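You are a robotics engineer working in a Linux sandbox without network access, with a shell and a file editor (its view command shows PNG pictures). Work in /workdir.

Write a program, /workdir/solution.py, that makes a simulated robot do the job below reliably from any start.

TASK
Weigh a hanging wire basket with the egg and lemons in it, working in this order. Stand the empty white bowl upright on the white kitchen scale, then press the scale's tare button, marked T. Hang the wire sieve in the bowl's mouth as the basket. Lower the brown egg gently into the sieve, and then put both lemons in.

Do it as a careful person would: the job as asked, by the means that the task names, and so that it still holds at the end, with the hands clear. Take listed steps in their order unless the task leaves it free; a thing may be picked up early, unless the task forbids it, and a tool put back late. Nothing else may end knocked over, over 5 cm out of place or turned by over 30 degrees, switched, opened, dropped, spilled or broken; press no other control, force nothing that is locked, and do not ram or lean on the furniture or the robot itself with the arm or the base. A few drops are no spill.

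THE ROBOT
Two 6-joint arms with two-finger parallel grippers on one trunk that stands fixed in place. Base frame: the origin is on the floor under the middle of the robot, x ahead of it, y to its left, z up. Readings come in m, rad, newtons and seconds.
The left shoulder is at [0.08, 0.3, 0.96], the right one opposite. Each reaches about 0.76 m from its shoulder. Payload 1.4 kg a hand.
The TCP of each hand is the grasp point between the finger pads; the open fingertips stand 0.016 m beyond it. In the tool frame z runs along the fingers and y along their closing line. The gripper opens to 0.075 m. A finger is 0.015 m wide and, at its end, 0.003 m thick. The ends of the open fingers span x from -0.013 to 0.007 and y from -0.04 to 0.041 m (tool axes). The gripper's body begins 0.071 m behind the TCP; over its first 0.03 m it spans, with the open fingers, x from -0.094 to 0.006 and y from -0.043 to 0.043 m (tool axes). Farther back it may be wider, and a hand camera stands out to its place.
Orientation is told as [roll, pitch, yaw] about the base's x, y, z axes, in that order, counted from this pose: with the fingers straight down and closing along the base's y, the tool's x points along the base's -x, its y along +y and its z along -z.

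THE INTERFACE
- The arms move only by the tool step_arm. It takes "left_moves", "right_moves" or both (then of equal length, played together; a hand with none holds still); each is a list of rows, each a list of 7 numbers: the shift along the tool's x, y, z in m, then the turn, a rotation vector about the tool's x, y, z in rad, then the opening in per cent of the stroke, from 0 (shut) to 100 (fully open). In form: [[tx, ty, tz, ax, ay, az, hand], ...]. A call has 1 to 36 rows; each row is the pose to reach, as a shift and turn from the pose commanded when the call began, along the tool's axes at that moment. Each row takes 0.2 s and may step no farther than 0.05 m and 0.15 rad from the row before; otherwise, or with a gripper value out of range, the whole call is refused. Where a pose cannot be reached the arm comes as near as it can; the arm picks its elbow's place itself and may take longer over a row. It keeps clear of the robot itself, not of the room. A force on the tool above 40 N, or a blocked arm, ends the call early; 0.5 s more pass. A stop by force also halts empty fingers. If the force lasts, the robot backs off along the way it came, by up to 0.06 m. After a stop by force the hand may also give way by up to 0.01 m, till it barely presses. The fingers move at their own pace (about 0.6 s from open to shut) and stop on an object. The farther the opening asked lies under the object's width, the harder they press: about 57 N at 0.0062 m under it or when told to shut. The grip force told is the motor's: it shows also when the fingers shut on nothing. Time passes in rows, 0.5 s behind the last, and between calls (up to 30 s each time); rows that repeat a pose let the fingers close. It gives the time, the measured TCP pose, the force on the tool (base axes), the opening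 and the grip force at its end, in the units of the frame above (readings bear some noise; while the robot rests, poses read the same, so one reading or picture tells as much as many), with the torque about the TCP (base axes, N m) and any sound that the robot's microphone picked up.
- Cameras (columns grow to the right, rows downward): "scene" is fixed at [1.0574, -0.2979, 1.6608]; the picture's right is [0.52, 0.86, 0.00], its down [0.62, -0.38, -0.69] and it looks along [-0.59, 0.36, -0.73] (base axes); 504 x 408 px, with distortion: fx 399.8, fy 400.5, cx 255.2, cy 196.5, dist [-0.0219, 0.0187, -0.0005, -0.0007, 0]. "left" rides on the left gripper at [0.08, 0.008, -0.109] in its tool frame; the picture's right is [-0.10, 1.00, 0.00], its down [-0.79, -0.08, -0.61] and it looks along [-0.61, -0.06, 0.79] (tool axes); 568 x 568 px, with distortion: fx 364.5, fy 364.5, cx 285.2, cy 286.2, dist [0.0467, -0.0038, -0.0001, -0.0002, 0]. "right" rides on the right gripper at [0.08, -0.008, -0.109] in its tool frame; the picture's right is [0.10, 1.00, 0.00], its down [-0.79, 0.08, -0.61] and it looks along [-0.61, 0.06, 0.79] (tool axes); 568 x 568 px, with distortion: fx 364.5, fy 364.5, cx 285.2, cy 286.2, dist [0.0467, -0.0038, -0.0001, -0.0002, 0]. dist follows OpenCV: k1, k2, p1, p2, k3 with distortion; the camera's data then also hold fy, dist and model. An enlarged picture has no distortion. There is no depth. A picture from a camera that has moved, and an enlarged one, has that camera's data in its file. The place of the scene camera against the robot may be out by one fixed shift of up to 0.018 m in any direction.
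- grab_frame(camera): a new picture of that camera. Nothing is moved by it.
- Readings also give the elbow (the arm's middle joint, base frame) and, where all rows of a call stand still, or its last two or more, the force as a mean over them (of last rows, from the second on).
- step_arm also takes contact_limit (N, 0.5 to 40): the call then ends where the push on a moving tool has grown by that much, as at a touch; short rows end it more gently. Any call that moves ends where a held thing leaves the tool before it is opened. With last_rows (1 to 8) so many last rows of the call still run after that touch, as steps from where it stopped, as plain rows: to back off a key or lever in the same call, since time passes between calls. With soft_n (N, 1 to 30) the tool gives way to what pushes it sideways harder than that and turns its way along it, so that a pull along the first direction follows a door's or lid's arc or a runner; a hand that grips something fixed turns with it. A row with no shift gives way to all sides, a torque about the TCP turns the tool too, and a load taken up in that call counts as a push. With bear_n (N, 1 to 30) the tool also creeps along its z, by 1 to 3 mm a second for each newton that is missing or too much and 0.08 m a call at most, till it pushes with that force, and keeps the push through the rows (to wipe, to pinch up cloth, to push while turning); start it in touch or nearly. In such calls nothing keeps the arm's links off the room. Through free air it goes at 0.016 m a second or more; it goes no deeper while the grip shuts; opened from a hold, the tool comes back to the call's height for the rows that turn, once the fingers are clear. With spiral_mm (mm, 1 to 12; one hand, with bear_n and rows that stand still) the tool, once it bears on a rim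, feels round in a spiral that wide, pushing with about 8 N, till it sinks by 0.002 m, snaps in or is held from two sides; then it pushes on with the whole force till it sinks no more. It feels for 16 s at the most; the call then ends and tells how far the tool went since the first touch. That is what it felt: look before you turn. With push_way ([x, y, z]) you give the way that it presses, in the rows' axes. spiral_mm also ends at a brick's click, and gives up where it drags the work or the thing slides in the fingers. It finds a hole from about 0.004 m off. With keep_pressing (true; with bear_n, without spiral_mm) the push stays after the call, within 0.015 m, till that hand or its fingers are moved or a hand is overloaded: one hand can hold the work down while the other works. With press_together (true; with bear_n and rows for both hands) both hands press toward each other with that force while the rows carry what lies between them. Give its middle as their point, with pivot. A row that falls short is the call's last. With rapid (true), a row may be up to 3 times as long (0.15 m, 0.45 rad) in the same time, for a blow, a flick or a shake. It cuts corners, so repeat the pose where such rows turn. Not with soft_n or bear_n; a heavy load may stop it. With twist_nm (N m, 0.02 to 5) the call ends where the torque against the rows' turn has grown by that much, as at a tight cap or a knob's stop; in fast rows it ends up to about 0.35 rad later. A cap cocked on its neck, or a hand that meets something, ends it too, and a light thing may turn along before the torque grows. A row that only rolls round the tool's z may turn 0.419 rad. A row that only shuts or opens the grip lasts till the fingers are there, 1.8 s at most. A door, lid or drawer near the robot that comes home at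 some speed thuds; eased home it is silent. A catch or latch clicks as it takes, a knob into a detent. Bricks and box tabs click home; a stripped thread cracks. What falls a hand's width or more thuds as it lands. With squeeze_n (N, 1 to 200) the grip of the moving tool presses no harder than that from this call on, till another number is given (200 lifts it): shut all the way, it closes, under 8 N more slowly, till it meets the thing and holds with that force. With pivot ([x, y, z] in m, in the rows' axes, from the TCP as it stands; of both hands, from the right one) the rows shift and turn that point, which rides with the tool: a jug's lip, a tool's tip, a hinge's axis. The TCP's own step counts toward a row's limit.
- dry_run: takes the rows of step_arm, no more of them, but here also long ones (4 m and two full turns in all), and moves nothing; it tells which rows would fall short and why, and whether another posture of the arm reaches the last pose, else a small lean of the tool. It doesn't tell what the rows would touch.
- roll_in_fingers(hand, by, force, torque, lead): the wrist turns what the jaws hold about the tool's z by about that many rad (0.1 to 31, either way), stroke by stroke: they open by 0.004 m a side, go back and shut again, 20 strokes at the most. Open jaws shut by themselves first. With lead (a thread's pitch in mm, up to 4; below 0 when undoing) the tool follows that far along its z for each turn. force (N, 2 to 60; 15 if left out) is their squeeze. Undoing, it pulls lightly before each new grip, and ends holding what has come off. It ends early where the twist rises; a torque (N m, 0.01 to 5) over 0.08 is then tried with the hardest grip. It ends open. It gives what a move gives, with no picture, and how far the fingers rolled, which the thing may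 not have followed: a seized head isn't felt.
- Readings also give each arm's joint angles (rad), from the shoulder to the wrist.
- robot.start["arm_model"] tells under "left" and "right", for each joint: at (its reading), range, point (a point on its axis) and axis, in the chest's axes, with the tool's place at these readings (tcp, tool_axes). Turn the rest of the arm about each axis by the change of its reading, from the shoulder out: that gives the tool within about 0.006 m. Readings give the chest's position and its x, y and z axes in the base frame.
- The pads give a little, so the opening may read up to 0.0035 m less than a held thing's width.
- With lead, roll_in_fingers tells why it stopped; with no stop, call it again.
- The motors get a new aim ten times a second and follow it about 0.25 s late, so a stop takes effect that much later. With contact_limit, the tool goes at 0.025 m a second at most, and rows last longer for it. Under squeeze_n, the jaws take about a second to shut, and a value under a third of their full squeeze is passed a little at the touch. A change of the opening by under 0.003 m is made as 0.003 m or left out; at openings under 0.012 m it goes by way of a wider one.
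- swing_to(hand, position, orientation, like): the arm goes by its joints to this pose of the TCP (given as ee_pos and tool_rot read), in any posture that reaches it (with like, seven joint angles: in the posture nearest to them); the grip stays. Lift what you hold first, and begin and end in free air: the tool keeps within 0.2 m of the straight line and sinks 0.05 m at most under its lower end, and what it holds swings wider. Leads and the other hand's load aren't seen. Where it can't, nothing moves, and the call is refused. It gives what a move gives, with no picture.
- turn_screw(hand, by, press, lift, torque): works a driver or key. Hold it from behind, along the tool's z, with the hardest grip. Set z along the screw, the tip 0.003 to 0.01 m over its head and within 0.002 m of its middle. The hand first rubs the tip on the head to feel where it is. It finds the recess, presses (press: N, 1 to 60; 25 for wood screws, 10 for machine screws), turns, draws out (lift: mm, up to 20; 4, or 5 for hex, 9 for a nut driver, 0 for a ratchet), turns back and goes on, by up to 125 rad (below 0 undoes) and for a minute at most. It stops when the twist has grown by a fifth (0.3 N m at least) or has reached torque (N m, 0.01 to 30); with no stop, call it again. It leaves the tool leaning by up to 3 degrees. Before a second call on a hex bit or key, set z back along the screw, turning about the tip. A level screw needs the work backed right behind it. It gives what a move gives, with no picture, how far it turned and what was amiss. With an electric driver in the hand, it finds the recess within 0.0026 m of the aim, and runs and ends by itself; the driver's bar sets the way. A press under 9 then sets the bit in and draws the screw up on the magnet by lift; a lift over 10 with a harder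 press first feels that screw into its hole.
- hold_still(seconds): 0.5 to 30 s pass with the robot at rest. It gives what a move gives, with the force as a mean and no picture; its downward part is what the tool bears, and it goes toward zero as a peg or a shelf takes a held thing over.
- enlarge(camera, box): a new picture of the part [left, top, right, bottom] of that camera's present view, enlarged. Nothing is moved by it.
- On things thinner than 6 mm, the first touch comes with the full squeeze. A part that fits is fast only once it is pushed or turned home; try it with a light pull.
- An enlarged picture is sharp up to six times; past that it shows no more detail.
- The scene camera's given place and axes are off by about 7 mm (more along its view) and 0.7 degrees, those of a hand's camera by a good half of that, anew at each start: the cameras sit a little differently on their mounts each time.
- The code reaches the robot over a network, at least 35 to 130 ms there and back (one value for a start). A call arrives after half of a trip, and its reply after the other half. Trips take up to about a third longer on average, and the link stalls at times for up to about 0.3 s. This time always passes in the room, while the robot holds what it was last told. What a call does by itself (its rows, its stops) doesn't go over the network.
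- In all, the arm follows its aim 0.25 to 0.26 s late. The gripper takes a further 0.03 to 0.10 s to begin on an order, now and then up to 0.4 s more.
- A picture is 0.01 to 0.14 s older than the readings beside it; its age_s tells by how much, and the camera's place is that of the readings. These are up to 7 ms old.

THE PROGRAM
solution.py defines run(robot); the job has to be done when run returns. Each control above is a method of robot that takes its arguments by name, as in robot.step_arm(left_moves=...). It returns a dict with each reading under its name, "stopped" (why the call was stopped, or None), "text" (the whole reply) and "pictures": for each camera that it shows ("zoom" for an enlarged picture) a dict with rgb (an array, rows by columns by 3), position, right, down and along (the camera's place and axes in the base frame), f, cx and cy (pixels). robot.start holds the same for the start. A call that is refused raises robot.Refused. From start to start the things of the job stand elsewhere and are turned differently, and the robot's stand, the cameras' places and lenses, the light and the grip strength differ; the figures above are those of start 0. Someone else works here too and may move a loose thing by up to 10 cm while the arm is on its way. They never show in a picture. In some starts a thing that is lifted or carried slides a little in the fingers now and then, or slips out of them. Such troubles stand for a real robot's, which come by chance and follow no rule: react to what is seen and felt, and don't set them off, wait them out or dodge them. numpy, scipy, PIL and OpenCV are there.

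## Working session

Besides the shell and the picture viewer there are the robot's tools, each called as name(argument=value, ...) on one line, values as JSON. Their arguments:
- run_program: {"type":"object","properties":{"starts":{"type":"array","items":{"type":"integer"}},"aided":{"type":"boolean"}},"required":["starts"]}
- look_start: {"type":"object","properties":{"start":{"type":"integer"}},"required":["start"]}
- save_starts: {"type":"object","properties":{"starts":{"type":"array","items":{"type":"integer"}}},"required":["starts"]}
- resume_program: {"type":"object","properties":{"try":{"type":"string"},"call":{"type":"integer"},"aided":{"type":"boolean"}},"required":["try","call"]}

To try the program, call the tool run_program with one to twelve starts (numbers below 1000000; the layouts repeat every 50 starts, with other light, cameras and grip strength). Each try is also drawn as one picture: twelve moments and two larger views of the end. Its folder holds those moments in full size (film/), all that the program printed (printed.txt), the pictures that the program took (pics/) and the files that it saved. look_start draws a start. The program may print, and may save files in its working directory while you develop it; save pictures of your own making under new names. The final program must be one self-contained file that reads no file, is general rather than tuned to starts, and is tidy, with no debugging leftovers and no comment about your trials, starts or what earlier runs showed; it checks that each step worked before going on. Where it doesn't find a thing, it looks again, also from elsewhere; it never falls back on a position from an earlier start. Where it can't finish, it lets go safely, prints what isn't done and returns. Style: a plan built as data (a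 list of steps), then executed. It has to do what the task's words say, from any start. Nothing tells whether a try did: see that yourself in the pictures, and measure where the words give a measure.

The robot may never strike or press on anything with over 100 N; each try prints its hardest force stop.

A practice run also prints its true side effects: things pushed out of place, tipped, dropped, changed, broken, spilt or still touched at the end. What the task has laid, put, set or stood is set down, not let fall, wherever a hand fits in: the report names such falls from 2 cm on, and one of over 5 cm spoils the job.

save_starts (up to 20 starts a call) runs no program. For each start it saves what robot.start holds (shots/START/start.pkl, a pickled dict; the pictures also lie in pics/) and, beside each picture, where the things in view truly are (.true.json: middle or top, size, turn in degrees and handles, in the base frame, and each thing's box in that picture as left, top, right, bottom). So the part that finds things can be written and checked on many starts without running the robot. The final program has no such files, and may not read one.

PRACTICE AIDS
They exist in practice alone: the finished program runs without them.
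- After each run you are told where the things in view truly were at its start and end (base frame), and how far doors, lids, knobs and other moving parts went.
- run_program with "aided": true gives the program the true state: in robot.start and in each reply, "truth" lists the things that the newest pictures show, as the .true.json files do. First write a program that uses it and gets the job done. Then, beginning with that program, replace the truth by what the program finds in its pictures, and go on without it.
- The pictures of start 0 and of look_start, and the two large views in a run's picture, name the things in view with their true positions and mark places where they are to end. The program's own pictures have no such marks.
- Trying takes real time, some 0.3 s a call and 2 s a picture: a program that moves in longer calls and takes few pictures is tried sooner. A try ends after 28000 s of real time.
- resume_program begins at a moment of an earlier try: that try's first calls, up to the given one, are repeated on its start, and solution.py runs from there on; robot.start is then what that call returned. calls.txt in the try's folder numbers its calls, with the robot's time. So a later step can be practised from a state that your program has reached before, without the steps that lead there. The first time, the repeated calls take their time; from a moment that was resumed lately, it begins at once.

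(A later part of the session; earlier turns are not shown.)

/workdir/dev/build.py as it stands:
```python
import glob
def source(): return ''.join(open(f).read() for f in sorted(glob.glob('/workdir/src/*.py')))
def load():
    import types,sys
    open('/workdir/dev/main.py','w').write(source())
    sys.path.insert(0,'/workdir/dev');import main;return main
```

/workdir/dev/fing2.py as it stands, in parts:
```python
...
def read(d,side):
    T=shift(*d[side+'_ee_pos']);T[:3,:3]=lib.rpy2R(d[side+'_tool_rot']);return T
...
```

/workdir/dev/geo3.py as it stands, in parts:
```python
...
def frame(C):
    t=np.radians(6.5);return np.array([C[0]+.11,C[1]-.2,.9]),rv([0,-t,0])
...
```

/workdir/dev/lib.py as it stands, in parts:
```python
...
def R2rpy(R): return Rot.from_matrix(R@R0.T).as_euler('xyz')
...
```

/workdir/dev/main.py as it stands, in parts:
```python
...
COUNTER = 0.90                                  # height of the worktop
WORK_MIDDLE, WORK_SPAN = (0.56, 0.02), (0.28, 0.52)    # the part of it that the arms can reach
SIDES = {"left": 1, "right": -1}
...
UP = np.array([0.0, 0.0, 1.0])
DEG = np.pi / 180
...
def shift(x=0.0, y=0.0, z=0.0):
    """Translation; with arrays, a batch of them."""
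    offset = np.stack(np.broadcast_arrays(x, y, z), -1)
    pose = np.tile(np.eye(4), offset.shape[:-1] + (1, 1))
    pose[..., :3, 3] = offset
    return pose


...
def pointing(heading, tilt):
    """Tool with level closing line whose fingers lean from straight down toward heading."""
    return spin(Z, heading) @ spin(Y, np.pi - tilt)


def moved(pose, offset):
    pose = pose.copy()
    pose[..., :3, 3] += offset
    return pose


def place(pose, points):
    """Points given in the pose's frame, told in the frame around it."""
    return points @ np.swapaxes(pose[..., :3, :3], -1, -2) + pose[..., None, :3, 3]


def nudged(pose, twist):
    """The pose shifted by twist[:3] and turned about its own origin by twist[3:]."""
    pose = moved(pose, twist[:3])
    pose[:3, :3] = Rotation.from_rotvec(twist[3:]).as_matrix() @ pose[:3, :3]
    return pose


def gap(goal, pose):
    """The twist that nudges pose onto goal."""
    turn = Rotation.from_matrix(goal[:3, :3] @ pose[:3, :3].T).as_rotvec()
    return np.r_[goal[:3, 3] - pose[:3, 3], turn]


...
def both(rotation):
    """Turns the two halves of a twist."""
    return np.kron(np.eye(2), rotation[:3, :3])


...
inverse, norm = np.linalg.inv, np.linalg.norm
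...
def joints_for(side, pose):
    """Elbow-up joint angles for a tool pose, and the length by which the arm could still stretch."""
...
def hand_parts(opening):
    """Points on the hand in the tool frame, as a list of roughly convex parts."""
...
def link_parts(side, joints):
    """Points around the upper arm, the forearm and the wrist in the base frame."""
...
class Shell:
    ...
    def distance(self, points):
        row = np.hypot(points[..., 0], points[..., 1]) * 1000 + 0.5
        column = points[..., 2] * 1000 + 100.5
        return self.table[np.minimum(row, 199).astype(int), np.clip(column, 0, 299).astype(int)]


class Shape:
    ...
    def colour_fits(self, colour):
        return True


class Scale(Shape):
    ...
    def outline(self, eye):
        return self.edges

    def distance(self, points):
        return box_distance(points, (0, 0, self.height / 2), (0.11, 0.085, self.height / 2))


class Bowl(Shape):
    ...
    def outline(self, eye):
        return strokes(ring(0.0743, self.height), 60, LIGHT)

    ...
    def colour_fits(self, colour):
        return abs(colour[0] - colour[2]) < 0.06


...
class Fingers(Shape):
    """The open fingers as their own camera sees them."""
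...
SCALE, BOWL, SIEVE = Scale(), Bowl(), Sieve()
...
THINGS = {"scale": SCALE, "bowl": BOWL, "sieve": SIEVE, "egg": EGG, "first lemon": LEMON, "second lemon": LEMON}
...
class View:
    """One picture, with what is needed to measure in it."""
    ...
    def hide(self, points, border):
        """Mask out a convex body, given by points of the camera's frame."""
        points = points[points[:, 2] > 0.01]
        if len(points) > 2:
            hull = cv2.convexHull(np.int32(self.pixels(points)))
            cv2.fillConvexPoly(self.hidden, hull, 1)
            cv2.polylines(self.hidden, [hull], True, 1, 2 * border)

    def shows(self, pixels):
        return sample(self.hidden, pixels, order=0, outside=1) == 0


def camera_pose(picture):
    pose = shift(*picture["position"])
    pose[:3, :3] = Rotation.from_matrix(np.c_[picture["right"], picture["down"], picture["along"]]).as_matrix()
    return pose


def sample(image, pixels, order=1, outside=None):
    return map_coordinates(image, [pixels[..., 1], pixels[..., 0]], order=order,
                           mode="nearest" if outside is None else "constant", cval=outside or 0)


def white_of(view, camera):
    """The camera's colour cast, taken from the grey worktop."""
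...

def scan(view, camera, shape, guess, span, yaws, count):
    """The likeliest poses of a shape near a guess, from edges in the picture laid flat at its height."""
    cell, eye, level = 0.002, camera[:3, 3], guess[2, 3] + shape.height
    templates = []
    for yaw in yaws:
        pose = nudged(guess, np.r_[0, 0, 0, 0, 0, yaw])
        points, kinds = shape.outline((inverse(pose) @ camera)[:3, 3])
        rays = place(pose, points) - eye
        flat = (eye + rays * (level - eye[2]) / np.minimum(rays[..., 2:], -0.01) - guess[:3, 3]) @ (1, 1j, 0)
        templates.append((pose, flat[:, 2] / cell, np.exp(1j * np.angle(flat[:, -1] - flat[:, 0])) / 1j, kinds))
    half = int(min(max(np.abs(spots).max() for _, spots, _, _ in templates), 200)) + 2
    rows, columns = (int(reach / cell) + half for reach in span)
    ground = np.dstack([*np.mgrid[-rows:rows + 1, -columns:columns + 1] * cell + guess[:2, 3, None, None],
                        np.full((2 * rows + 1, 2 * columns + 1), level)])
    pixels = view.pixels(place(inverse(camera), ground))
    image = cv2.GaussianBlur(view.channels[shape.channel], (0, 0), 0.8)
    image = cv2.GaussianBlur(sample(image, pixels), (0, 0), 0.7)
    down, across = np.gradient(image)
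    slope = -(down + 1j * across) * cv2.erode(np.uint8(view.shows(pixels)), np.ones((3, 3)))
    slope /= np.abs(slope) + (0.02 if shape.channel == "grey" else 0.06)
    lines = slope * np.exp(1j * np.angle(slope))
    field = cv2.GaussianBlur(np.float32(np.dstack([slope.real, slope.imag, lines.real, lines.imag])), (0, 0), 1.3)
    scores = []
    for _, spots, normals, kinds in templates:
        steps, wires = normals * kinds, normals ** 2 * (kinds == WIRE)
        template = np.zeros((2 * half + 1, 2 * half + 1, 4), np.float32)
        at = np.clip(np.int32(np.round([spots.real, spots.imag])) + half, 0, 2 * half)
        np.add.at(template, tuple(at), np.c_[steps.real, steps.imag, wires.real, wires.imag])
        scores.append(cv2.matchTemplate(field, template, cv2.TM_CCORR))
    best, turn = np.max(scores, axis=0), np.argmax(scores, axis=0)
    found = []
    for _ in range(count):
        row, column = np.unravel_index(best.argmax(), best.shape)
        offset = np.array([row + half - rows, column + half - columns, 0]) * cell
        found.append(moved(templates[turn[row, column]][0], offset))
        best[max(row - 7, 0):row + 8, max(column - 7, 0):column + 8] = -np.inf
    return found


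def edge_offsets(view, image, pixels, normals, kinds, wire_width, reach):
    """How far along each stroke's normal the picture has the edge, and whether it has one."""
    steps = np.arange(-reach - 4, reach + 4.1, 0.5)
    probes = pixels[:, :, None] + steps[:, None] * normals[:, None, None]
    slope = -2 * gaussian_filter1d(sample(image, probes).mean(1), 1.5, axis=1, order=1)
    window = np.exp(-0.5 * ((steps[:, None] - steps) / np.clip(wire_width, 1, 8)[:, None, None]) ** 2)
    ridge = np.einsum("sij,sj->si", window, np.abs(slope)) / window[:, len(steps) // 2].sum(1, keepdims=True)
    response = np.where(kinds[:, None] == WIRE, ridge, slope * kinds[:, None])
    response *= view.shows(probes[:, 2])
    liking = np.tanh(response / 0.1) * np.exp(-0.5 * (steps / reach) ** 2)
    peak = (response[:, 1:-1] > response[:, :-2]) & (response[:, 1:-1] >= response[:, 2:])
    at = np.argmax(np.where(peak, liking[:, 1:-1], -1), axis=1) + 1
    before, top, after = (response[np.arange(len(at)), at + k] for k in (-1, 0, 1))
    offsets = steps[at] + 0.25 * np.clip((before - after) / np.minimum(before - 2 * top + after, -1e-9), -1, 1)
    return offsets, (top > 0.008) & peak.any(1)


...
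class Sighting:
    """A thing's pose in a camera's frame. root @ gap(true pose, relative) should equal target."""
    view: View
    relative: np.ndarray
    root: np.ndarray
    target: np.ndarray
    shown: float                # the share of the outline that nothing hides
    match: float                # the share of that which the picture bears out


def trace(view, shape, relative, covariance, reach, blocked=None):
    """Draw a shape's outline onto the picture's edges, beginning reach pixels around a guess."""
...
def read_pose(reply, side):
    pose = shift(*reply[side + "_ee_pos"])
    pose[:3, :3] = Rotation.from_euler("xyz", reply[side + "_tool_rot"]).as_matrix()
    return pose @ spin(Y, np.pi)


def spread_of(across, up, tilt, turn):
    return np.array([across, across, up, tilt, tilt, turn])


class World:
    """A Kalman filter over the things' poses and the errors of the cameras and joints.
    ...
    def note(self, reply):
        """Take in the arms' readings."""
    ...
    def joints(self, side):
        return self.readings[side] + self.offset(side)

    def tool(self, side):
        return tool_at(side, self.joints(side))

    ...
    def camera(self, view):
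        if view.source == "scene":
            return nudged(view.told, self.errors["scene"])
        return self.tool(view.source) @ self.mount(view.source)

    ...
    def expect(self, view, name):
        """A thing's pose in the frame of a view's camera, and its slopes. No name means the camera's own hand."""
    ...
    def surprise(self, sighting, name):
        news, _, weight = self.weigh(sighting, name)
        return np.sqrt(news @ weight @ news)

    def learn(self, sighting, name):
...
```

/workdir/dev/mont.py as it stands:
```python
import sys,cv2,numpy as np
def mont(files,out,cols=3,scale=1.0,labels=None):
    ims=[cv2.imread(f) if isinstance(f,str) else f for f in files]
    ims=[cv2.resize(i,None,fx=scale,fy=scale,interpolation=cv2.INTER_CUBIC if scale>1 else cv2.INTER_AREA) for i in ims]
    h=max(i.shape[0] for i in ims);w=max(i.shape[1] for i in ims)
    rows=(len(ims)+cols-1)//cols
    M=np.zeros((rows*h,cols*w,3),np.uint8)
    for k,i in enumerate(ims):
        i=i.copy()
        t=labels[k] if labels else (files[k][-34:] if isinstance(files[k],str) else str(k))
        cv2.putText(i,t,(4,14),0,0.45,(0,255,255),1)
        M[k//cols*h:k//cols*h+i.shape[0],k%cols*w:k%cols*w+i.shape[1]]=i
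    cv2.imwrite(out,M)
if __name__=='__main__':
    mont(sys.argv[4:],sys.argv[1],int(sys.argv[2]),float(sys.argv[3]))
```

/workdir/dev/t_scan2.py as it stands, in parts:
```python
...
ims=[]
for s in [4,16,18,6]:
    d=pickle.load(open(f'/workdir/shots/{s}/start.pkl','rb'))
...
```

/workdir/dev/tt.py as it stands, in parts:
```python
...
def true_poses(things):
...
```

View /workdir/view/a.png

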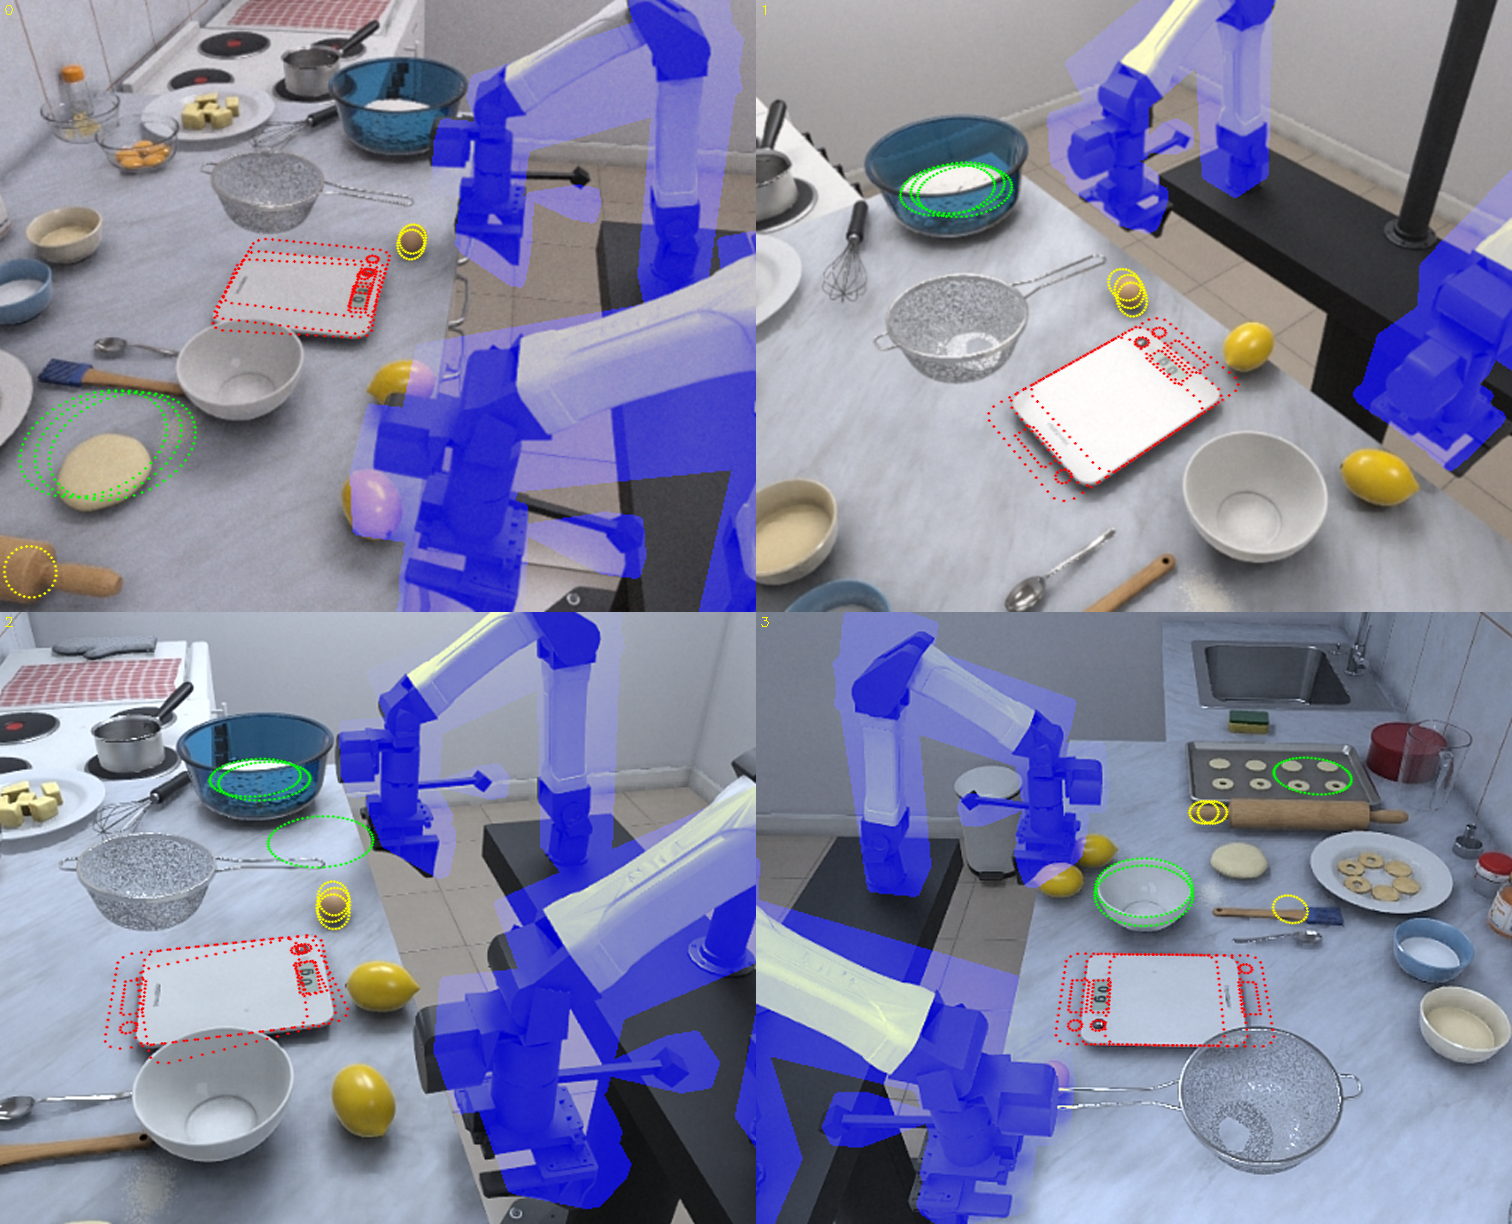

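```bash
cd /workdir; python3 - <<'E'
p='/workdir/src/c_vision.py';s=open(p).read()
old=s[s.index('    image = cv2.GaussianBlur(view.channels[shape.channel], (0, 0), 0.8)'):s.index('        template = np.zeros((2 * half')]
new='''    image = sample(cv2.GaussianBlur(view.channels[shape.channel], (0, 0), P['b0']), pixels)
    down, across = np.gradient(cv2.GaussianBlur(image, (0, 0), P['b1']))
    slope = -(down + 1j * across) * cv2.erode(np.uint8(view.shows(pixels)), np.ones((3, 3)))
    slope /= np.sqrt(cv2.GaussianBlur(np.abs(slope) ** 2, (0, 0), P['b2'])) + (P['e'] if shape.channel == "grey" else P['ec'])
    lines = slope * np.exp(1j * np.angle(slope))
    field = cv2.GaussianBlur(np.float32(np.dstack([slope.real, slope.imag, lines.real, lines.imag])), (0, 0), P['b3'])
    scores = []
    for _, spots, normals, kinds in templates:
        steps, wires = normals * kinds * P['s'], normals ** 2 * (shape.channel == "grey")
'''
s=s.replace(old,new).replace("best[max(row - 7, 0):row + 8, max(column - 7, 0):column + 8]","best[max(row - 14, 0):row + 15, max(column - 14, 0):column + 15]")
s=s.replace("def scan(","P=dict(b0=.5,b1=.5,b2=3,e=.01,ec=.2,b3=1.,s=.5)\ndef scan(")
open(p,'w').write(s)
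E
cd dev; cat > t_scan.py <<'E'
import build;M=build.load()
from main import *
import pickle,lib,json,time,glob,tt,sys
np.set_printoptions(suppress=True,linewidth=170,precision=1)
def hide_arms(W,view):
    inv=inverse(W.camera(view))
    for side in SIDES:
        for part in hand_parts(W.openings[side]): view.hide(place(inv@W.tool(side),part),2)
        if side!=view.source:
            for part in link_parts(side,W.joints(side)): view.hide(place(inv,part),2)
D=[]
for s in range(20):
    d=pickle.load(open(f'/workdir/shots/{s}/start.pkl','rb'))
    T=tt.true_poses(json.load(open(glob.glob(f'/workdir/shots/{s}/pics/*scene.true.json')[0]))['things'])
    W=World(d);v=View('scene',d['pictures']['scene'],np.ones(3));hide_arms(W,v)
    white=white_of(v,W.camera(v));v=View('scene',d['pictures']['scene'],white);hide_arms(W,v)
    D.append((T,W,v))
def ev(name,**kw):
    P0=dict(P);P.update(kw);sh=THINGS[name];out=[]
    for T,W,v in D:
        yaws=np.arange(0,sh.period,sh.yaw_step) if name not in('scale','sieve') else np.array([0,.09,-.09,.3,1.57,3.14,-1.57])
        c=scan(v,W.camera(v),sh,shift(*WORK_MIDDLE,COUNTER)@sh.stance,WORK_SPAN,yaws,6)
        for nm in ([name] if name!='first lemon' else ['first lemon','second lemon']):
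            if nm not in T: out.append('?');continue
            e=[norm((p-T[nm])[:2,3]) for p in c];k=int(np.argmin(e))
            out.append(str(k)+('y' if nm in('scale','sieve') and abs(gap(c[k],T[nm])[5])>.1 else '') if e[k]<.04 else 'X')
    P.update(P0);print(name,kw,' '.join(out),flush=True)
if __name__=='__main__':
  for n in ['bowl','egg','first lemon','scale','sieve']: ev(n)
  for kw in [dict(s=0),dict(s=1),dict(e=.03),dict(e=.003),dict(b3=.7),dict(b3=1.5),dict(b2=1.5),dict(b2=6)]: ev('bowl',**kw)
  for kw in [dict(ec=.02),dict(ec=1)]: ev('egg',**kw);ev('first lemon',**kw)
E
python3 t_scan.py
```

```text
bowl {} 0 0 0 0 0 0 0 0 0 0 0 0 0 2 0 0 0 0 0 0
egg {} 0 3 0 0 X 0 X 0 0 0 0 0 0 0 0 0 0 0 0 0
first lemon {} 1 0 0 1 1 0 5 1 3 1 2 1 1 0 0 1 1 0 0 1 0 1 5 3 0 2 3 1 4 1 1 0 0 4 2 1 0 1 0 1
scale {} 0 2 0 0 1 0 1y 0 0 0 0 0 0 0 4 0 5 0 4 0
sieve {} 0 0 0 0 0 0 0y 0 0 0 0 0 0 2y 0 0 0 4y 0 0
bowl {'s': 0} 0 0 0 0 5 0 0 0 0 0 0 0 0 0 0 0 0 0 0 0
bowl {'s': 1} 0 0 0 0 0 0 0 0 0 0 0 0 0 0 0 0 0 0 0 0
bowl {'e': 0.03} 0 0 0 0 0 0 0 0 0 0 0 0 0 1 0 0 0 0 0 0
bowl {'e': 0.003} 0 0 0 0 0 0 0 0 0 0 0 0 0 0 0 0 0 0 0 0
bowl {'b3': 0.7} 0 0 0 0 0 0 0 0 0 0 0 0 0 1 0 0 0 0 0 0
bowl {'b3': 1.5} 0 0 0 0 0 0 0 0 0 0 0 0 0 3 0 0 0 0 0 0
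bowl {'b2': 1.5} 0 0 0 0 0 0 0 0 0 0 0 0 0 0 0 0 0 0 0 0
bowl {'b2': 6} 0 0 0 0 0 0 0 0 0 0 0 0 0 1 0 0 0 0 0 0
egg {'ec': 0.02} 0 5 0 0 X 0 X 0 0 0 0 0 0 0 0 0 0 0 0 0
first lemon {'ec': 0.02} 1 0 0 1 1 0 4 1 5 1 2 1 1 0 0 1 0 1 0 1 0 1 0 4 0 5 5 1 2 1 1 0 0 4 3 1 0 1 0 1
egg {'ec': 1} 0 3 0 0 X 0 X 0 0 0 0 0 0 0 0 0 0 0 0 0
first lemon {'ec': 1} 1 0 0 1 1 0 5 1 3 2 2 5 1 0 0 1 1 0 0 1 0 1 5 3 0 2 3 1 5 1 1 0 1 4 2 1 0 1 0 1
```

```bash
cd /workdir/dev; sed -i 's/for s in \[4,16,18,6\]/for s in [14,16,11,4]/; s/\[.scale.,.bowl.,.egg.\]/["scale","first lemon","egg"]/' t_scan2.py; python3 t_scan2.py
```

```text
(no output)
```

View /workdir/view/a.png

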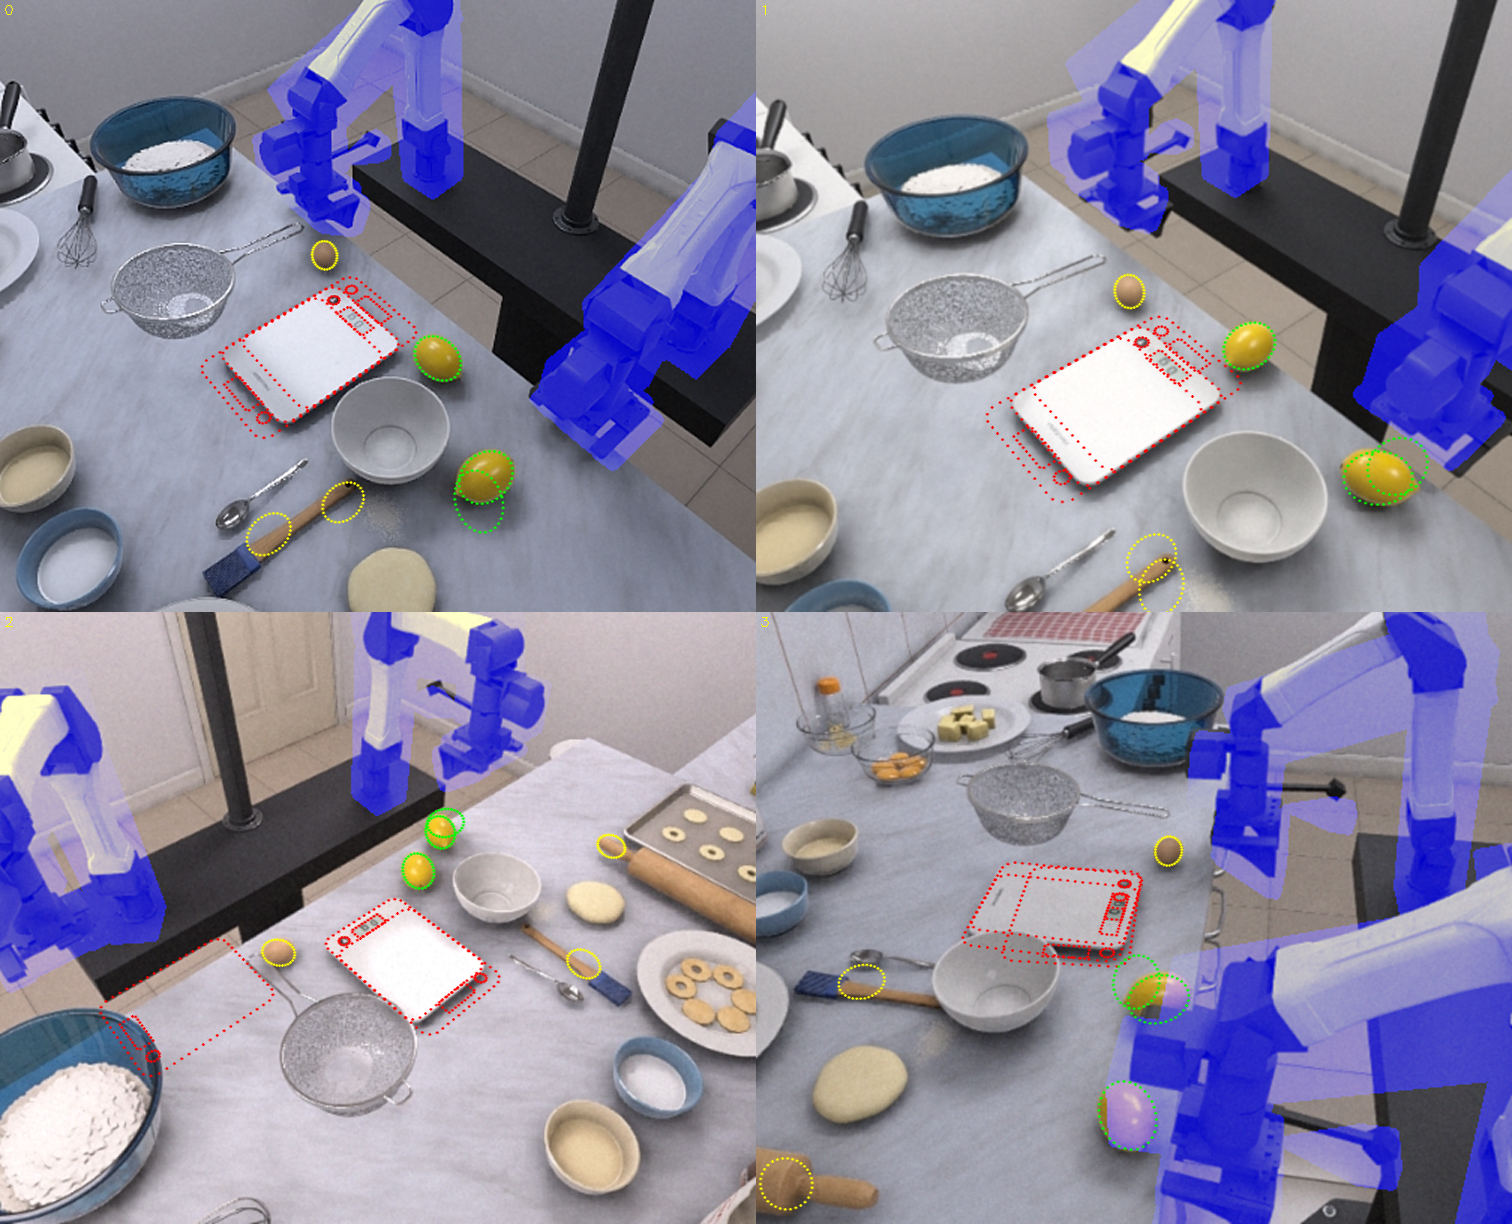

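```bash
cd /workdir; python3 - <<'E'
p='/workdir/src/c_vision.py';s=open(p).read()
old=s[s.index('P=dict(b0'):s.index('def edge_offsets(')]
new='''def scan(view, camera, shape, guess, span, count):
    """The likeliest poses of a shape near a guess, from edges in the picture laid flat at its height."""
    cell, eye, level = 0.002, camera[:3, 3], guess[2, 3] + shape.height
    templates = []
    for yaw in np.arange(0, shape.period, shape.yaw_step):
        pose = nudged(guess, np.r_[0, 0, 0, 0, 0, yaw])
        points, kinds = shape.outline((inverse(pose) @ camera)[:3, 3])
        rays = place(pose, points) - eye
        flat = (eye + rays * (level - eye[2]) / np.minimum(rays[..., 2:], -0.01) - guess[:3, 3]) @ (1, 1j, 0)
        templates.append((pose, flat[:, 2] / cell, np.exp(1j * np.angle(flat[:, -1] - flat[:, 0])) / 1j, kinds))
    half = int(min(max(np.abs(spots).max() for _, spots, _, _ in templates), 200)) + 2
    rows, columns = (int(reach / cell) + half for reach in span)
    ground = np.dstack([*np.mgrid[-rows:rows + 1, -columns:columns + 1] * cell + guess[:2, 3, None, None],
                        np.full((2 * rows + 1, 2 * columns + 1), level)])
    pixels = view.pixels(place(inverse(camera), ground))
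    grey = shape.channel == "grey"
    blur = max(0.5, 0.4 * cell * view.picture["f"] / norm(guess[:3, 3] - eye))
    image = sample(cv2.GaussianBlur(view.channels[shape.channel], (0, 0), blur), pixels)
    down, across = np.gradient(cv2.GaussianBlur(image, (0, 0), 0.5))
    slope = -(down + 1j * across) * cv2.erode(np.uint8(view.shows(pixels)), np.ones((3, 3)))
    slope /= np.sqrt(cv2.GaussianBlur(np.abs(slope) ** 2, (0, 0), 2.5)) + (0.005 if grey else 0.1)
    lines = slope * np.exp(1j * np.angle(slope)) * grey
    field = cv2.GaussianBlur(np.float32(np.dstack([slope.real, slope.imag, lines.real, lines.imag])), (0, 0), 1)
    scores = []
    for _, spots, normals, kinds in templates:
        steps, wires = 0.8 * normals * kinds, normals ** 2
        template = np.zeros((2 * half + 1, 2 * half + 1, 4), np.float32)
        at = np.clip(np.int32(np.round([spots.real, spots.imag])) + half, 0, 2 * half)
        np.add.at(template, tuple(at), np.c_[steps.real, steps.imag, wires.real, wires.imag])
        scores.append(cv2.matchTemplate(field, template, cv2.TM_CCORR))
    scores, found = np.array(scores), []
    for _ in range(count):
        turn, row, column = np.unravel_index(scores.argmax(), scores.shape)
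        found.append(moved(templates[turn][0], np.array([row + half - rows, column + half - columns, 0]) * cell))
        turns = np.arange(turn - 3, turn + 4) % len(templates)
        scores[turns, max(row - 18, 0):row + 19, max(column - 18, 0):column + 19] = -np.inf
    return found


'''
s=s.replace(old,new)
s=s.replace('''    match: float                # the share of that which the picture bears out
''','''    match: float                # the share of that which the picture bears out
    guess: np.ndarray = None    # the pose in the base frame from which it was traced
''')
open(p,'w').write(s)
E
cat > src/e_eyes.py <<'E'


# ---------------------------------------------------------------- looking

SURE, FAIR = 0.8, 0.6                           # shares of an outline that have to be borne out


class Eyes:
    """Takes pictures and keeps the world's estimate in line with them."""

    def __init__(self, robot, world):
        self.robot, self.world, self.whites = robot, world, {}
        self.overview = View("scene", robot.start["pictures"]["scene"], np.ones(3))
        self.known_to_scene = set()             # a repeat of these from the fixed camera tells nothing new
        for side in SIDES:
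            view = View(side, robot.start["pictures"][side], np.ones(3))
            fingers = trace(view, Fingers(world.openings[side]), world.expect(view, None)[0],
                            world.doubt(view, None), reach=30)
            if fingers.match > FAIR:
                world.learn(fingers, None)

    def view(self, source, picture):
        """A picture made ready: the colour cast taken out and the robot masked."""
        world = self.world
        view = View(source, picture, self.whites.get(source, np.ones(3)))
        to_camera = inverse(world.camera(view))
        for side in SIDES:
            parts = [place(world.tool(side), part) for part in hand_parts(world.openings[side])]
            for part in parts[:3] if side == source else parts + link_parts(side, world.joints(side)):
                points = place(to_camera, part)
                view.hide(points, int((0.002 if side == source else 0.006) * picture["f"] / norm(points.mean(0))))
        if source in self.whites:
            return view
        self.whites[source] = white_of(view, world.camera(view))
        return self.view(source, picture)

    def take(self, source):
        reply = self.robot.grab_frame(camera=source)
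        self.world.note(reply)
        return self.view(source, reply["pictures"][source])

    def close_up(self, pose, size):
        """The scene camera's enlarged view of a place, if it has that place in sight."""
        point = place(inverse(self.world.camera(self.overview)), pose[None, :3, 3])[0]
        whole = np.array(self.overview.hidden.shape[::-1])
        middle = self.overview.pixels(point)
        if np.any(np.abs(middle / whole - 0.5) > 0.55):
            return None
        half = whole * np.clip(size * self.overview.picture["f"] / point[2] / whole[1], 0.085, 0.5)
        middle = np.clip(middle, half, whole - half)
        box = [int(edge) for edge in (*(middle - half), *(middle + half))]
        return self.view("scene", self.robot.enlarge(camera="scene", box=box)["pictures"]["zoom"])

    def blocked(self, name, camera, points):
        """Which points of a thing, given in a camera's frame, lie behind the other things."""
        reach = np.linspace(0.008, 0.25, 50)[:, None, None] / norm(points, axis=1, keepdims=True)
        rays = place(camera, points * (1 - np.minimum(reach, 1)))
        hidden = np.zeros(len(points), bool)
        for other in self.world.poses:
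            if other != name and (THINGS[other] is not SIEVE or THINGS[name].channel == "grey"):
                hidden |= THINGS[other].distance(place(inverse(self.world.pose(other)), rays)).min(0) < 0.002
        return hidden

    def fit(self, view, name, guess, covariance, reach):
        """Trace a thing from a guess that is right within reach. A wrong colour counts as no match."""
        shape, camera = THINGS[name], self.world.camera(view)
        relative = inverse(camera) @ guess
        sighting = trace(view, shape, relative, covariance, min(reach * view.picture["f"] / norm(relative[:3, 3]), 40),
                         lambda points: self.blocked(name, camera, points))
        patch = place(sighting.relative, shape.patch)
        pixels = view.pixels(patch)
        column, row = np.int32(pixels[view.shows(pixels) & ~self.blocked(name, camera, patch)]).T
        if len(row) and not shape.colour_fits(np.median(view.colour[row, column], axis=0)):
            sighting.match = 0.0
        sighting.guess = guess
        return sighting

    def play(self, view, spread):
        """The covariance in a camera's frame of a pose that has this spread in the base frame."""
        turn = both(self.world.camera(view))
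        return turn.T @ np.diag(np.minimum(spread, spread_of(0.008, 0.015, 0.3, 0.3)) ** 2) @ turn

    def is_taken(self, name, pose):
        """Whether another thing is known to be at this pose."""
        return any(norm((self.world.pose(other) - pose)[:3, 3]) < 0.035 and THINGS[other].height == THINGS[name].height
                   for other in self.world.poses if other != name)

    def search(self, view, name, guess, span, spread):
        """The best sighting of a thing within span of a guess."""
        shape, best = THINGS[name], None
        covariance = self.play(view, np.maximum(spread, spread_of(0, 0.012, 2 * DEG, 0)))
        for pose in scan(view, self.world.camera(view), shape, guess, span, 6):
            if self.is_taken(name, pose):
                continue
            coarse = view.source == "scene" and view.picture["f"] < 1.2 * self.overview.picture["f"]
            near = coarse and self.close_up(moved(pose, shape.height * UP), shape.size) or view
            sighting = self.fit(near, name, pose, covariance, 0.005)
            if sighting.shown > 0.4 and (best is None or sighting.match > best.match):
                best = sighting
                if best.match > SURE and best.shown > 0.7:
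                    break
        return best if best and best.match > FAIR else None

    def put(self, name, pose, spread, holder=None):
        self.world.put(name, pose, spread, holder)
        self.known_to_scene.discard(name)

    def accept(self, name, sighting):
        if sighting.view.source != "scene" or name not in self.known_to_scene:
            self.world.learn(sighting, name)
        if sighting.view.source == "scene":
            self.known_to_scene.add(name)

    def observe(self, view, name):
        """Bring a thing up to date from a view. True if seen, False if missing, None if the view can't tell."""
        world = self.world
        pose, spread, doubt = world.pose(name), world.spreads[name], world.doubt(view, name)
        blur = np.sqrt(doubt[0, 0] + doubt[1, 1])
        play = self.play(view, np.minimum(spread, spread_of(0.003, 0.003, 0.1, 0.03 / THINGS[name].size / 10)))
        sighting = self.fit(view, name, pose, doubt + play, 0.004 + 1.5 * blur)
        if sighting.shown < 0.3:
            return None
        if sighting.match < SURE and not world.holders[name]:
            other = self.search(view, name, pose, np.minimum(spread[:2] * 2, 0.12), spread)
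            if other and other.match > sighting.match + 0.1:
                sighting = other
        if sighting.match < FAIR:
            return False
        if world.surprise(sighting, name) > 5:
            self.put(name, sighting.guess, spread, world.holders[name])
        self.accept(name, sighting)
        return True
E
cd dev; cat > t_replay.py <<'E'
import build;M=build.load()
from main import *
import pickle,lib,json,time,glob,tt,sys
np.set_printoptions(suppress=True,linewidth=170,precision=1)
class R:pass
for s in (0,3,13):
    d=pickle.load(open(f'/workdir/runs/004_start{s}/log.pkl','rb'))
    T=tt.true_poses(d['start']['truth']);r=R();r.start=d['start']
    W=World(r.start);E=Eyes(r,W);print('mounts',W.errors['left','mount']*1e3,W.errors['right','mount']*1e3)
    E.view('scene',r.start['pictures']['scene'])
    def err(n): 
        g=gap(W.pose(n),T[n]);return f'{g[:3]*1e3} {np.degrees(g[3:])}'
    park={}
    for side in SIDES:
        p=shift(.28,.42*SIDES[side],1.12)@pointing(np.radians(25)*SIDES[side],.52);W.readings[side]=joints_for(side,p)[0]
    for n,z in zip(['sieve','scale','bowl'],d['zooms']):
        v=E.view('scene',z);sh=THINGS[n];sp=spread_of(.1,.0007,sh.wobble,1)
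        sg=E.search(v,n,moved(T[n],[.02,-.03,0]),(.1,.1),sp)
        if sg is None: print(n,'not found');continue
        E.put(n,sg.guess,sp);E.accept(n,sg);print(n,f'{sg.shown:.2f} {sg.match:.2f}',err(n))
    v=E.view('scene',r.start['pictures']['scene']);E.close_up=lambda *a:None
    for n in ['egg','first lemon','second lemon']:
        sh=THINGS[n];sp=spread_of(.1,.001,sh.wobble,1)
        sg=E.search(v,n,moved(T[n],[.01,-.01,0]),(.04,.04),sp)
        if sg is None: print(n,'not found');continue
        E.put(n,sg.guess,sp);E.accept(n,sg);print(n,f'{sg.shown:.2f} {sg.match:.2f}',err(n))
    f0=E.fit;L=[]
    def fit(*a):
        sg=f0(*a);L.append(f'{sg.shown:.2f}/{sg.match:.2f}/{W.surprise(sg,a[1]):.1f}');return sg
    E.fit=fit
    for k,w in enumerate(d['views']):
        if k%int(sys.argv[1]): continue
        rep=dict(w['r']);side=w['side'];tl=camera_pose(w['pic'])@inverse(W.mounts[side]);rep[side+'_ee_pos']=tl[:3,3];rep[side+'_tool_rot']=lib.R2rpy(tl[:3,:3])
        W.note(rep);v=E.view(side,w['pic']);o='';t=time.time()
        for n in list(W.poses):
            L.clear();res=E.observe(v,n)
            if res is not None:o+=f' | {n[:6]} {res} {L[0]}'+(f'>{L[-1]}' if len(L)>1 else '')
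        print(k,side[0],f'{time.time()-t:.1f}s',o,'||',err('scale'))
    for n in W.poses:print(n,err(n))
    print({k:v*1e3 for k,v in W.errors.items()})
E
python3 t_replay.py 3
```

```text
mounts [ 4.1 -0.4 -5.7 -0.4 -0.9  0.5] [ 2.3  0.  -8.3  2.   1.  -0.7]
sieve 1.00 0.91 [8.2 8.3 0. ] [ 0.7 -0.2 -0.5]
scale 0.98 0.74 [ 5.4 14.9 -0.1] [-0.   0.  -0.1]
bowl 1.00 1.00 [ 4.2 14.  -0. ] [ 0.1  0.  -4.7]
egg 1.00 1.00 [ 5.5 16.7 -0. ] [ 0.1 -0.2 88. ]
first lemon 1.00 0.94 [ 4.4 13.4 -0. ] [ -0.8   0.7 108. ]
second lemon 0.78 1.00 [ 4.8 11.7 -0. ] [  0.2   0.9 -17.1]
0 l 2.4s  | sieve True 0.67/0.72/0.7>0.84/0.33/72.9 | scale True 0.77/0.92/1.6 | egg True 1.00/1.00/1.8 || [-0.9  4.9 -0.2] [-0.1 -0.   0.4]
3 l 2.6s  | sieve True 1.00/0.78/1.0>1.00/0.60/155.0 | scale True 1.00/0.91/1.3 | bowl True 0.42/0.96/1.9 | egg True 1.00/0.81/1.2 | first  True 0.50/0.94/0.7 || [ 0.6  4.8 -0.6] [-0.2  0.1  0.3]
6 l 2.6s  | sieve True 0.60/0.63/1.7>0.76/0.62/104.6 | scale True 0.96/0.93/0.9 | egg True 0.66/1.00/1.1 || [-0.9  5.1 -0.6] [-0.2  0.1  0.4]
9 l 2.7s  | sieve True 1.00/0.51/1.6>1.00/0.53/11.1 | scale True 0.82/0.88/1.1 | bowl True 0.58/1.00/1.7 | egg True 0.50/1.00/0.5 | first  True 0.66/1.00/0.6 || [-1.1  3.7 -0.8] [-0.3  0.1  0.4]
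12 l 0.1s  | scale True 0.87/0.94/1.2 | bowl True 0.42/0.92/1.0 | egg True 1.00/0.91/0.9 | first  True 0.75/0.96/0.6 || [-1.4  3.7 -0.8] [-0.3  0.2  0.4]
15 l 0.1s  | scale True 0.66/0.88/1.1 | bowl True 0.90/0.98/0.9 | first  True 1.00/0.97/0.7 || [-1.   3.4 -0.8] [-0.3  0.2  0.4]
18 r 0.4s  | scale True 0.92/0.83/1.7 | bowl True 1.00/0.95/1.1 | egg True 0.59/1.00/1.5 | first  True 1.00/0.97/1.2 | second True 0.91/0.66/1.1>1.00/0.00/14.5 || [ 0.1  2.2 -0.9] [-0.2  0.2  0.5]
21 r 0.1s  | scale True 0.92/0.90/1.9 | egg True 0.38/0.83/0.6 || [-0.7  1.1 -0.9] [-0.2  0.1  0.4]
24 r 0.2s  | scale True 0.94/0.90/1.2 | bowl True 0.57/0.97/1.2 | egg True 1.00/0.75/1.2>1.00/0.00/13.5 || [-0.9  0.4 -1. ] [-0.2  0.1  0.4]
27 r 0.2s  | scale True 1.00/0.89/0.6 | bowl True 0.63/0.95/0.6 | first  True 1.00/1.00/1.0 | second True 1.00/0.72/1.1>1.00/0.81/1.3 || [-0.6  0.6 -1. ] [-0.2  0.1  0.4]
30 r 0.8s  | scale True 0.93/0.68/2.2>0.60/0.52/137.4 | egg True 0.72/0.83/1.0 | first  True 1.00/1.00/0.8 || [-1.6  0.2 -1. ] [-0.2  0.1  0.3]
sieve [  27.1 -278.4    0.1] [  1.8  -1.1 126.1]
scale [-1.6  0.2 -1. ] [-0.2  0.1  0.3]
bowl [-3.6 -1.4  0.6] [-0.  -0.2 27.5]
egg [1.7 1.7 0.5] [ 1.5 -2.  98.4]
first lemon [-2.2 -2.4  0.5] [ -2.8   2.3 104.7]
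second lemon [-4.6 -2.  -0.2] [ -2.    0.7 146.9]
{'scene': array([-5.1, -8. ,  3.6,  2.9,  2.2,  8.1]), ('left', 'offset'): array([-5.5,  2.4,  7.7, 13.1,  0.4, -2. ]), ('left', 'sag'): array([ 0. , -0.2,  0.2,  0.4,  0. , -0. ]), ('left', 'mount'): array([ 4.3, -0.2, -5.5,  0.7, -2.7,  0.4]), ('right', 'offset'): array([ 7.2,  5.9, -2.7,  9.6, 12. , 33.9]), ('right', 'sag'): array([ 4.3,  0.8, -0.6, -1.3, -1.6, -0.2]), ('right', 'mount'): array([ 1.9,  0.7, -8.4,  5.5,  3.2,  1.6])}
mounts [-1.8 -1.6 -2.7  1.8  0.4 -0.9] [-5.4  2.9  3.1  5.1 -1.5 -4.6]
sieve 1.00 0.87 [-3.2 -8.5  0. ] [0.3 0.6 0. ]
scale 1.00 0.83 [ -4.1 -12.7  -0.1] [ 0.   0.1 -0. ]
bowl 0.88 1.00 [ -0.2 -12.6   0.2] [-0.   0.1 -5.2]
egg 1.00 1.00 [ -2.6 -13.6  -0. ] [ 0.1 -0.3 87.8]
first lemon 1.00 1.00 [ -3.9 -14.8  -0. ] [ 0.5 -0.6 72.1]
second lemon 1.00 0.94 [ -1.3 -13.   -0. ] [ -0.    0.  118.2]
0 l 2.6s  | sieve True 0.50/0.76/1.1>0.92/0.34/87.4 | scale True 0.97/0.96/2.3 | bowl True 0.40/0.96/1.2 | first  True 0.50/0.88/1.1 || [ -3.7 -10.3  -0.5] [0.  0.1 0.1]
3 l 0.1s  | scale True 0.48/0.81/1.2 | bowl True 0.67/0.95/0.8 || [-5.1 -8.4 -0.4] [-0.   0.1  0.1]
6 l 2.5s  | sieve True 0.73/0.73/2.0>1.00/0.36/75.7 | scale True 0.72/0.92/2.0 | bowl True 0.73/0.98/1.4 | first  True 1.00/0.97/0.9 || [-4.6 -6.6 -0.4] [0.  0.1 0. ]
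9 l 0.1s  | scale True 1.00/0.83/1.0 | bowl True 1.00/0.95/1.7 | first  True 1.00/1.00/0.5 || [-5.  -5.7 -0.5] [-0.   0.1 -0.1]
12 l 2.6s  | sieve True 0.82/0.71/0.9>0.74/0.62/7.0 | scale True 0.93/0.97/1.8 | egg True 0.72/1.00/1.3 | first  True 1.00/0.94/0.4 || [-4.9 -5.6 -0.6] [-0.   0.1 -0.1]
15 l 2.3s  | sieve True 0.91/0.79/1.4>0.91/0.62/70.9 | scale True 0.81/0.93/1.5 | first  True 1.00/0.94/0.7 || [-4.1 -4.9 -0.6] [-0.1  0.1 -0.1]
18 r 3.1s  | sieve True 0.40/0.68/1.8>0.89/0.43/136.7 | scale True 1.00/0.65/2.5>1.00/0.81/3.1 | bowl True 1.00/1.00/1.5 | egg True 0.47/1.00/1.2 | first  True 0.56/1.00/0.7 | second True 1.00/0.88/1.0 || [-0.8 -3.1 -0.8] [0.  0.2 0.3]
21 r 0.2s  | scale True 0.86/0.83/1.5 | bowl True 1.00/1.00/1.4 | first  True 1.00/1.00/0.4 | second True 1.00/1.00/1.2 || [-1.6 -3.8 -0.9] [-0.   0.2  0.2]
24 r 2.3s  | sieve True 0.42/0.76/3.2>0.80/0.25/18.3 | scale True 1.00/0.81/2.4 | bowl True 1.00/0.95/1.0 | egg True 0.88/0.71/0.7>0.91/0.93/1.6 | first  True 0.75/1.00/0.7 | second True 0.47/1.00/0.8 || [-1.  -3.1 -1. ] [0.1 0.2 0.2]
27 r 2.5s  | sieve True 0.57/0.72/0.8>0.62/0.48/146.9 | scale True 1.00/0.92/1.3 | bowl True 1.00/0.95/0.8 | egg True 1.00/0.72/1.1>0.41/0.00/13.3 | second True 0.47/1.00/0.9 || [-1.1 -3.1 -1. ] [0.  0.2 0.2]
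30 r 0.2s  | scale True 0.82/0.87/1.0 | bowl True 0.85/0.98/0.7 | egg True 0.75/0.75/0.7>0.72/0.87/3.1 | first  True 0.91/1.00/0.9 | second True 1.00/1.00/0.9 || [-1.1 -2.7 -1. ] [0.  0.2 0.2]
sieve [-0.9  2.5  0.4] [ 0.7 -0.4  0.7]
scale [-1.1 -2.7 -1. ] [0.  0.2 0.2]
bowl [-1.  -3.3  0.2] [ 0.3 -0.2  0. ]
egg [0.5 0.2 0.3] [-0.6 -2.5 87.5]
first lemon [-0.5 -2.1  0.6] [ 0.1 -0.1 71.8]
second lemon [-0.8 -3.1 -0.2] [ -3.3   1.9 119.8]
{'scene': array([ -2.6,   5.7,   1.8,   4.8, -11.7,   0.9]), ('left', 'offset'): array([-6. ,  8.4, -3.8, 12.9,  3.2, 29.5]), ('left', 'sag'): array([-0.1,  0.2,  0. , -0.1, -0.3,  0.2]), ('left', 'mount'): array([-1.9, -1.3, -2.6,  3.1,  0.7,  0.3]), ('right', 'offset'): array([ 6.9,  0.1,  0.2,  5.5, 25.6, 44.6]), ('right', 'sag'): array([ 1.4,  0.1,  1.5,  1.5, -0.1, -0.8]), ('right', 'mount'): array([-5.2,  3.4,  3.3,  7.8, -4.4, -2.5])}
mounts [ 1.4 -2.9  8.5  3.1  3.2 -1.1] [-1.  -0.2  4.6  1.2 -0.5 -0.7]
sieve 1.00 0.87 [11.3 12.6  0. ] [-0.   0.4  0.6]
scale 0.93 0.65 [ 3.8 11.1 -0.1] [ 0.1 -0.   0.3]
bowl 1.00 1.00 [ 2.8 12.3 -0.1] [ 0.1  0.1 -7.8]
egg 1.00 0.75 [ 8.2 12.9 -0. ] [ -0.2   0.2 106. ]
first lemon 1.00 0.84 [ 0.3 14.8 -0. ] [-0.4  0.4 73.3]
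second lemon 1.00 0.88 [ 2.5 11.5 -0. ] [ 0.1 -0.5  7.9]
0 l 0.2s  | scale True 0.64/0.92/1.1 | bowl True 0.57/0.97/2.0 | first  True 0.47/1.00/1.1 || [13.2  7.3 -0.5] [-0.  -0.   0.3]
3 l 2.3s  | sieve False 0.66/0.55/1.7>0.74/0.53/108.3 | scale True 1.00/0.90/1.7 | egg True 0.69/1.00/0.9 || [13.8  8.7 -0.6] [-0.1 -0.   0.2]
6 l 2.2s  | sieve False 0.72/0.56/1.2>0.68/0.60/4.0 | scale True 0.57/0.91/0.8 | bowl True 0.32/0.95/1.9 || [12.6  6.3 -0.9] [-0.2  0.   0.2]
9 l 2.5s  | sieve True 1.00/0.72/2.1>1.00/0.54/57.9 | scale True 0.75/0.93/0.7 | egg True 0.91/0.76/0.8>0.81/0.00/44.3 || [10.8  6.8 -1. ] [-0.2  0.1  0.4]
12 l 2.8s  | sieve True 0.75/0.43/2.5>0.76/0.51/161.4 | scale True 0.83/0.95/2.4 | bowl True 0.85/0.80/0.8 | egg True 1.00/0.69/1.2>0.91/0.00/37.1 | first  True 0.69/0.91/1.1 || [10.2  6.8 -1.1] [-0.1  0.1  0.5]
15 l 2.6s  | sieve True 0.88/0.73/0.9>1.00/0.51/60.6 | scale True 0.91/0.96/2.2 | bowl True 0.42/0.72/0.9>0.75/0.16/63.5 | egg True 0.84/0.89/1.1 || [ 9.9  6.8 -1.2] [-0.   0.2  0.5]
18 r 0.2s  | scale True 0.94/0.83/1.6 | bowl True 0.68/0.83/1.2 | first  True 0.31/1.00/0.2 || [ 9.4  5.6 -1.2] [-0.   0.2  0.5]
21 r 0.7s  | scale True 0.97/0.68/2.2>1.00/0.82/1.4 | bowl True 0.87/0.96/1.7 || [10.3  6.1 -1.2] [-0.1  0.2  0.6]
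24 r 0.2s  | scale True 0.83/0.92/1.6 | bowl True 0.73/1.00/1.0 || [10.5  5.6 -1.2] [-0.1  0.2  0.7]
27 r 0.2s  | scale True 0.99/0.88/1.0 | bowl True 0.65/0.82/0.7 | first  True 0.31/1.00/0.4 || [10.8  5.9 -1.2] [-0.1  0.2  0.7]
30 r 2.2s  | sieve True 0.47/0.77/2.6>0.74/0.36/117.5 | scale True 0.70/0.97/3.5 || [10.9  6.1 -1. ] [-0.1  0.2  0.7]
sieve [ 9.2 15.5  0.2] [-2.3  0.   1.2]
scale [10.9  6.1 -1. ] [-0.1  0.2  0.7]
bowl [8.6 5.  0.5] [ 0.2 -0.1 11.1]
egg [15.1  6.1  0.3] [  0.8  -1.5 105.8]
first lemon [8.1 5.3 0.3] [-0.4  0.5 69.5]
second lemon [ 8.7  2.7 -0. ] [ 0.1 -0.6  7.3]
{'scene': array([ 4.1, -3. ,  4.1, -5.8, -2. ,  1.3]), ('left', 'offset'): array([  5.7,   4.3,   0.3, -18.7, -20.4, -41.3]), ('left', 'sag'): array([-0.1, -0.2,  0. , -0. ,  0.4, -0.2]), ('left', 'mount'): array([ 1.3, -3.4,  8.6,  0.8,  3. , -2.8]), ('right', 'offset'): array([ 13.1,   9.2, -14.8, -38.3,   6.1,  32.2]), ('right', 'sag'): array([-0.8,  0.3, -0.8, -0.8,  0.6, -0.4]), ('right', 'mount'): array([-0.8, -0.1,  4.8,  0.9, -3.3, -0. ])}
```

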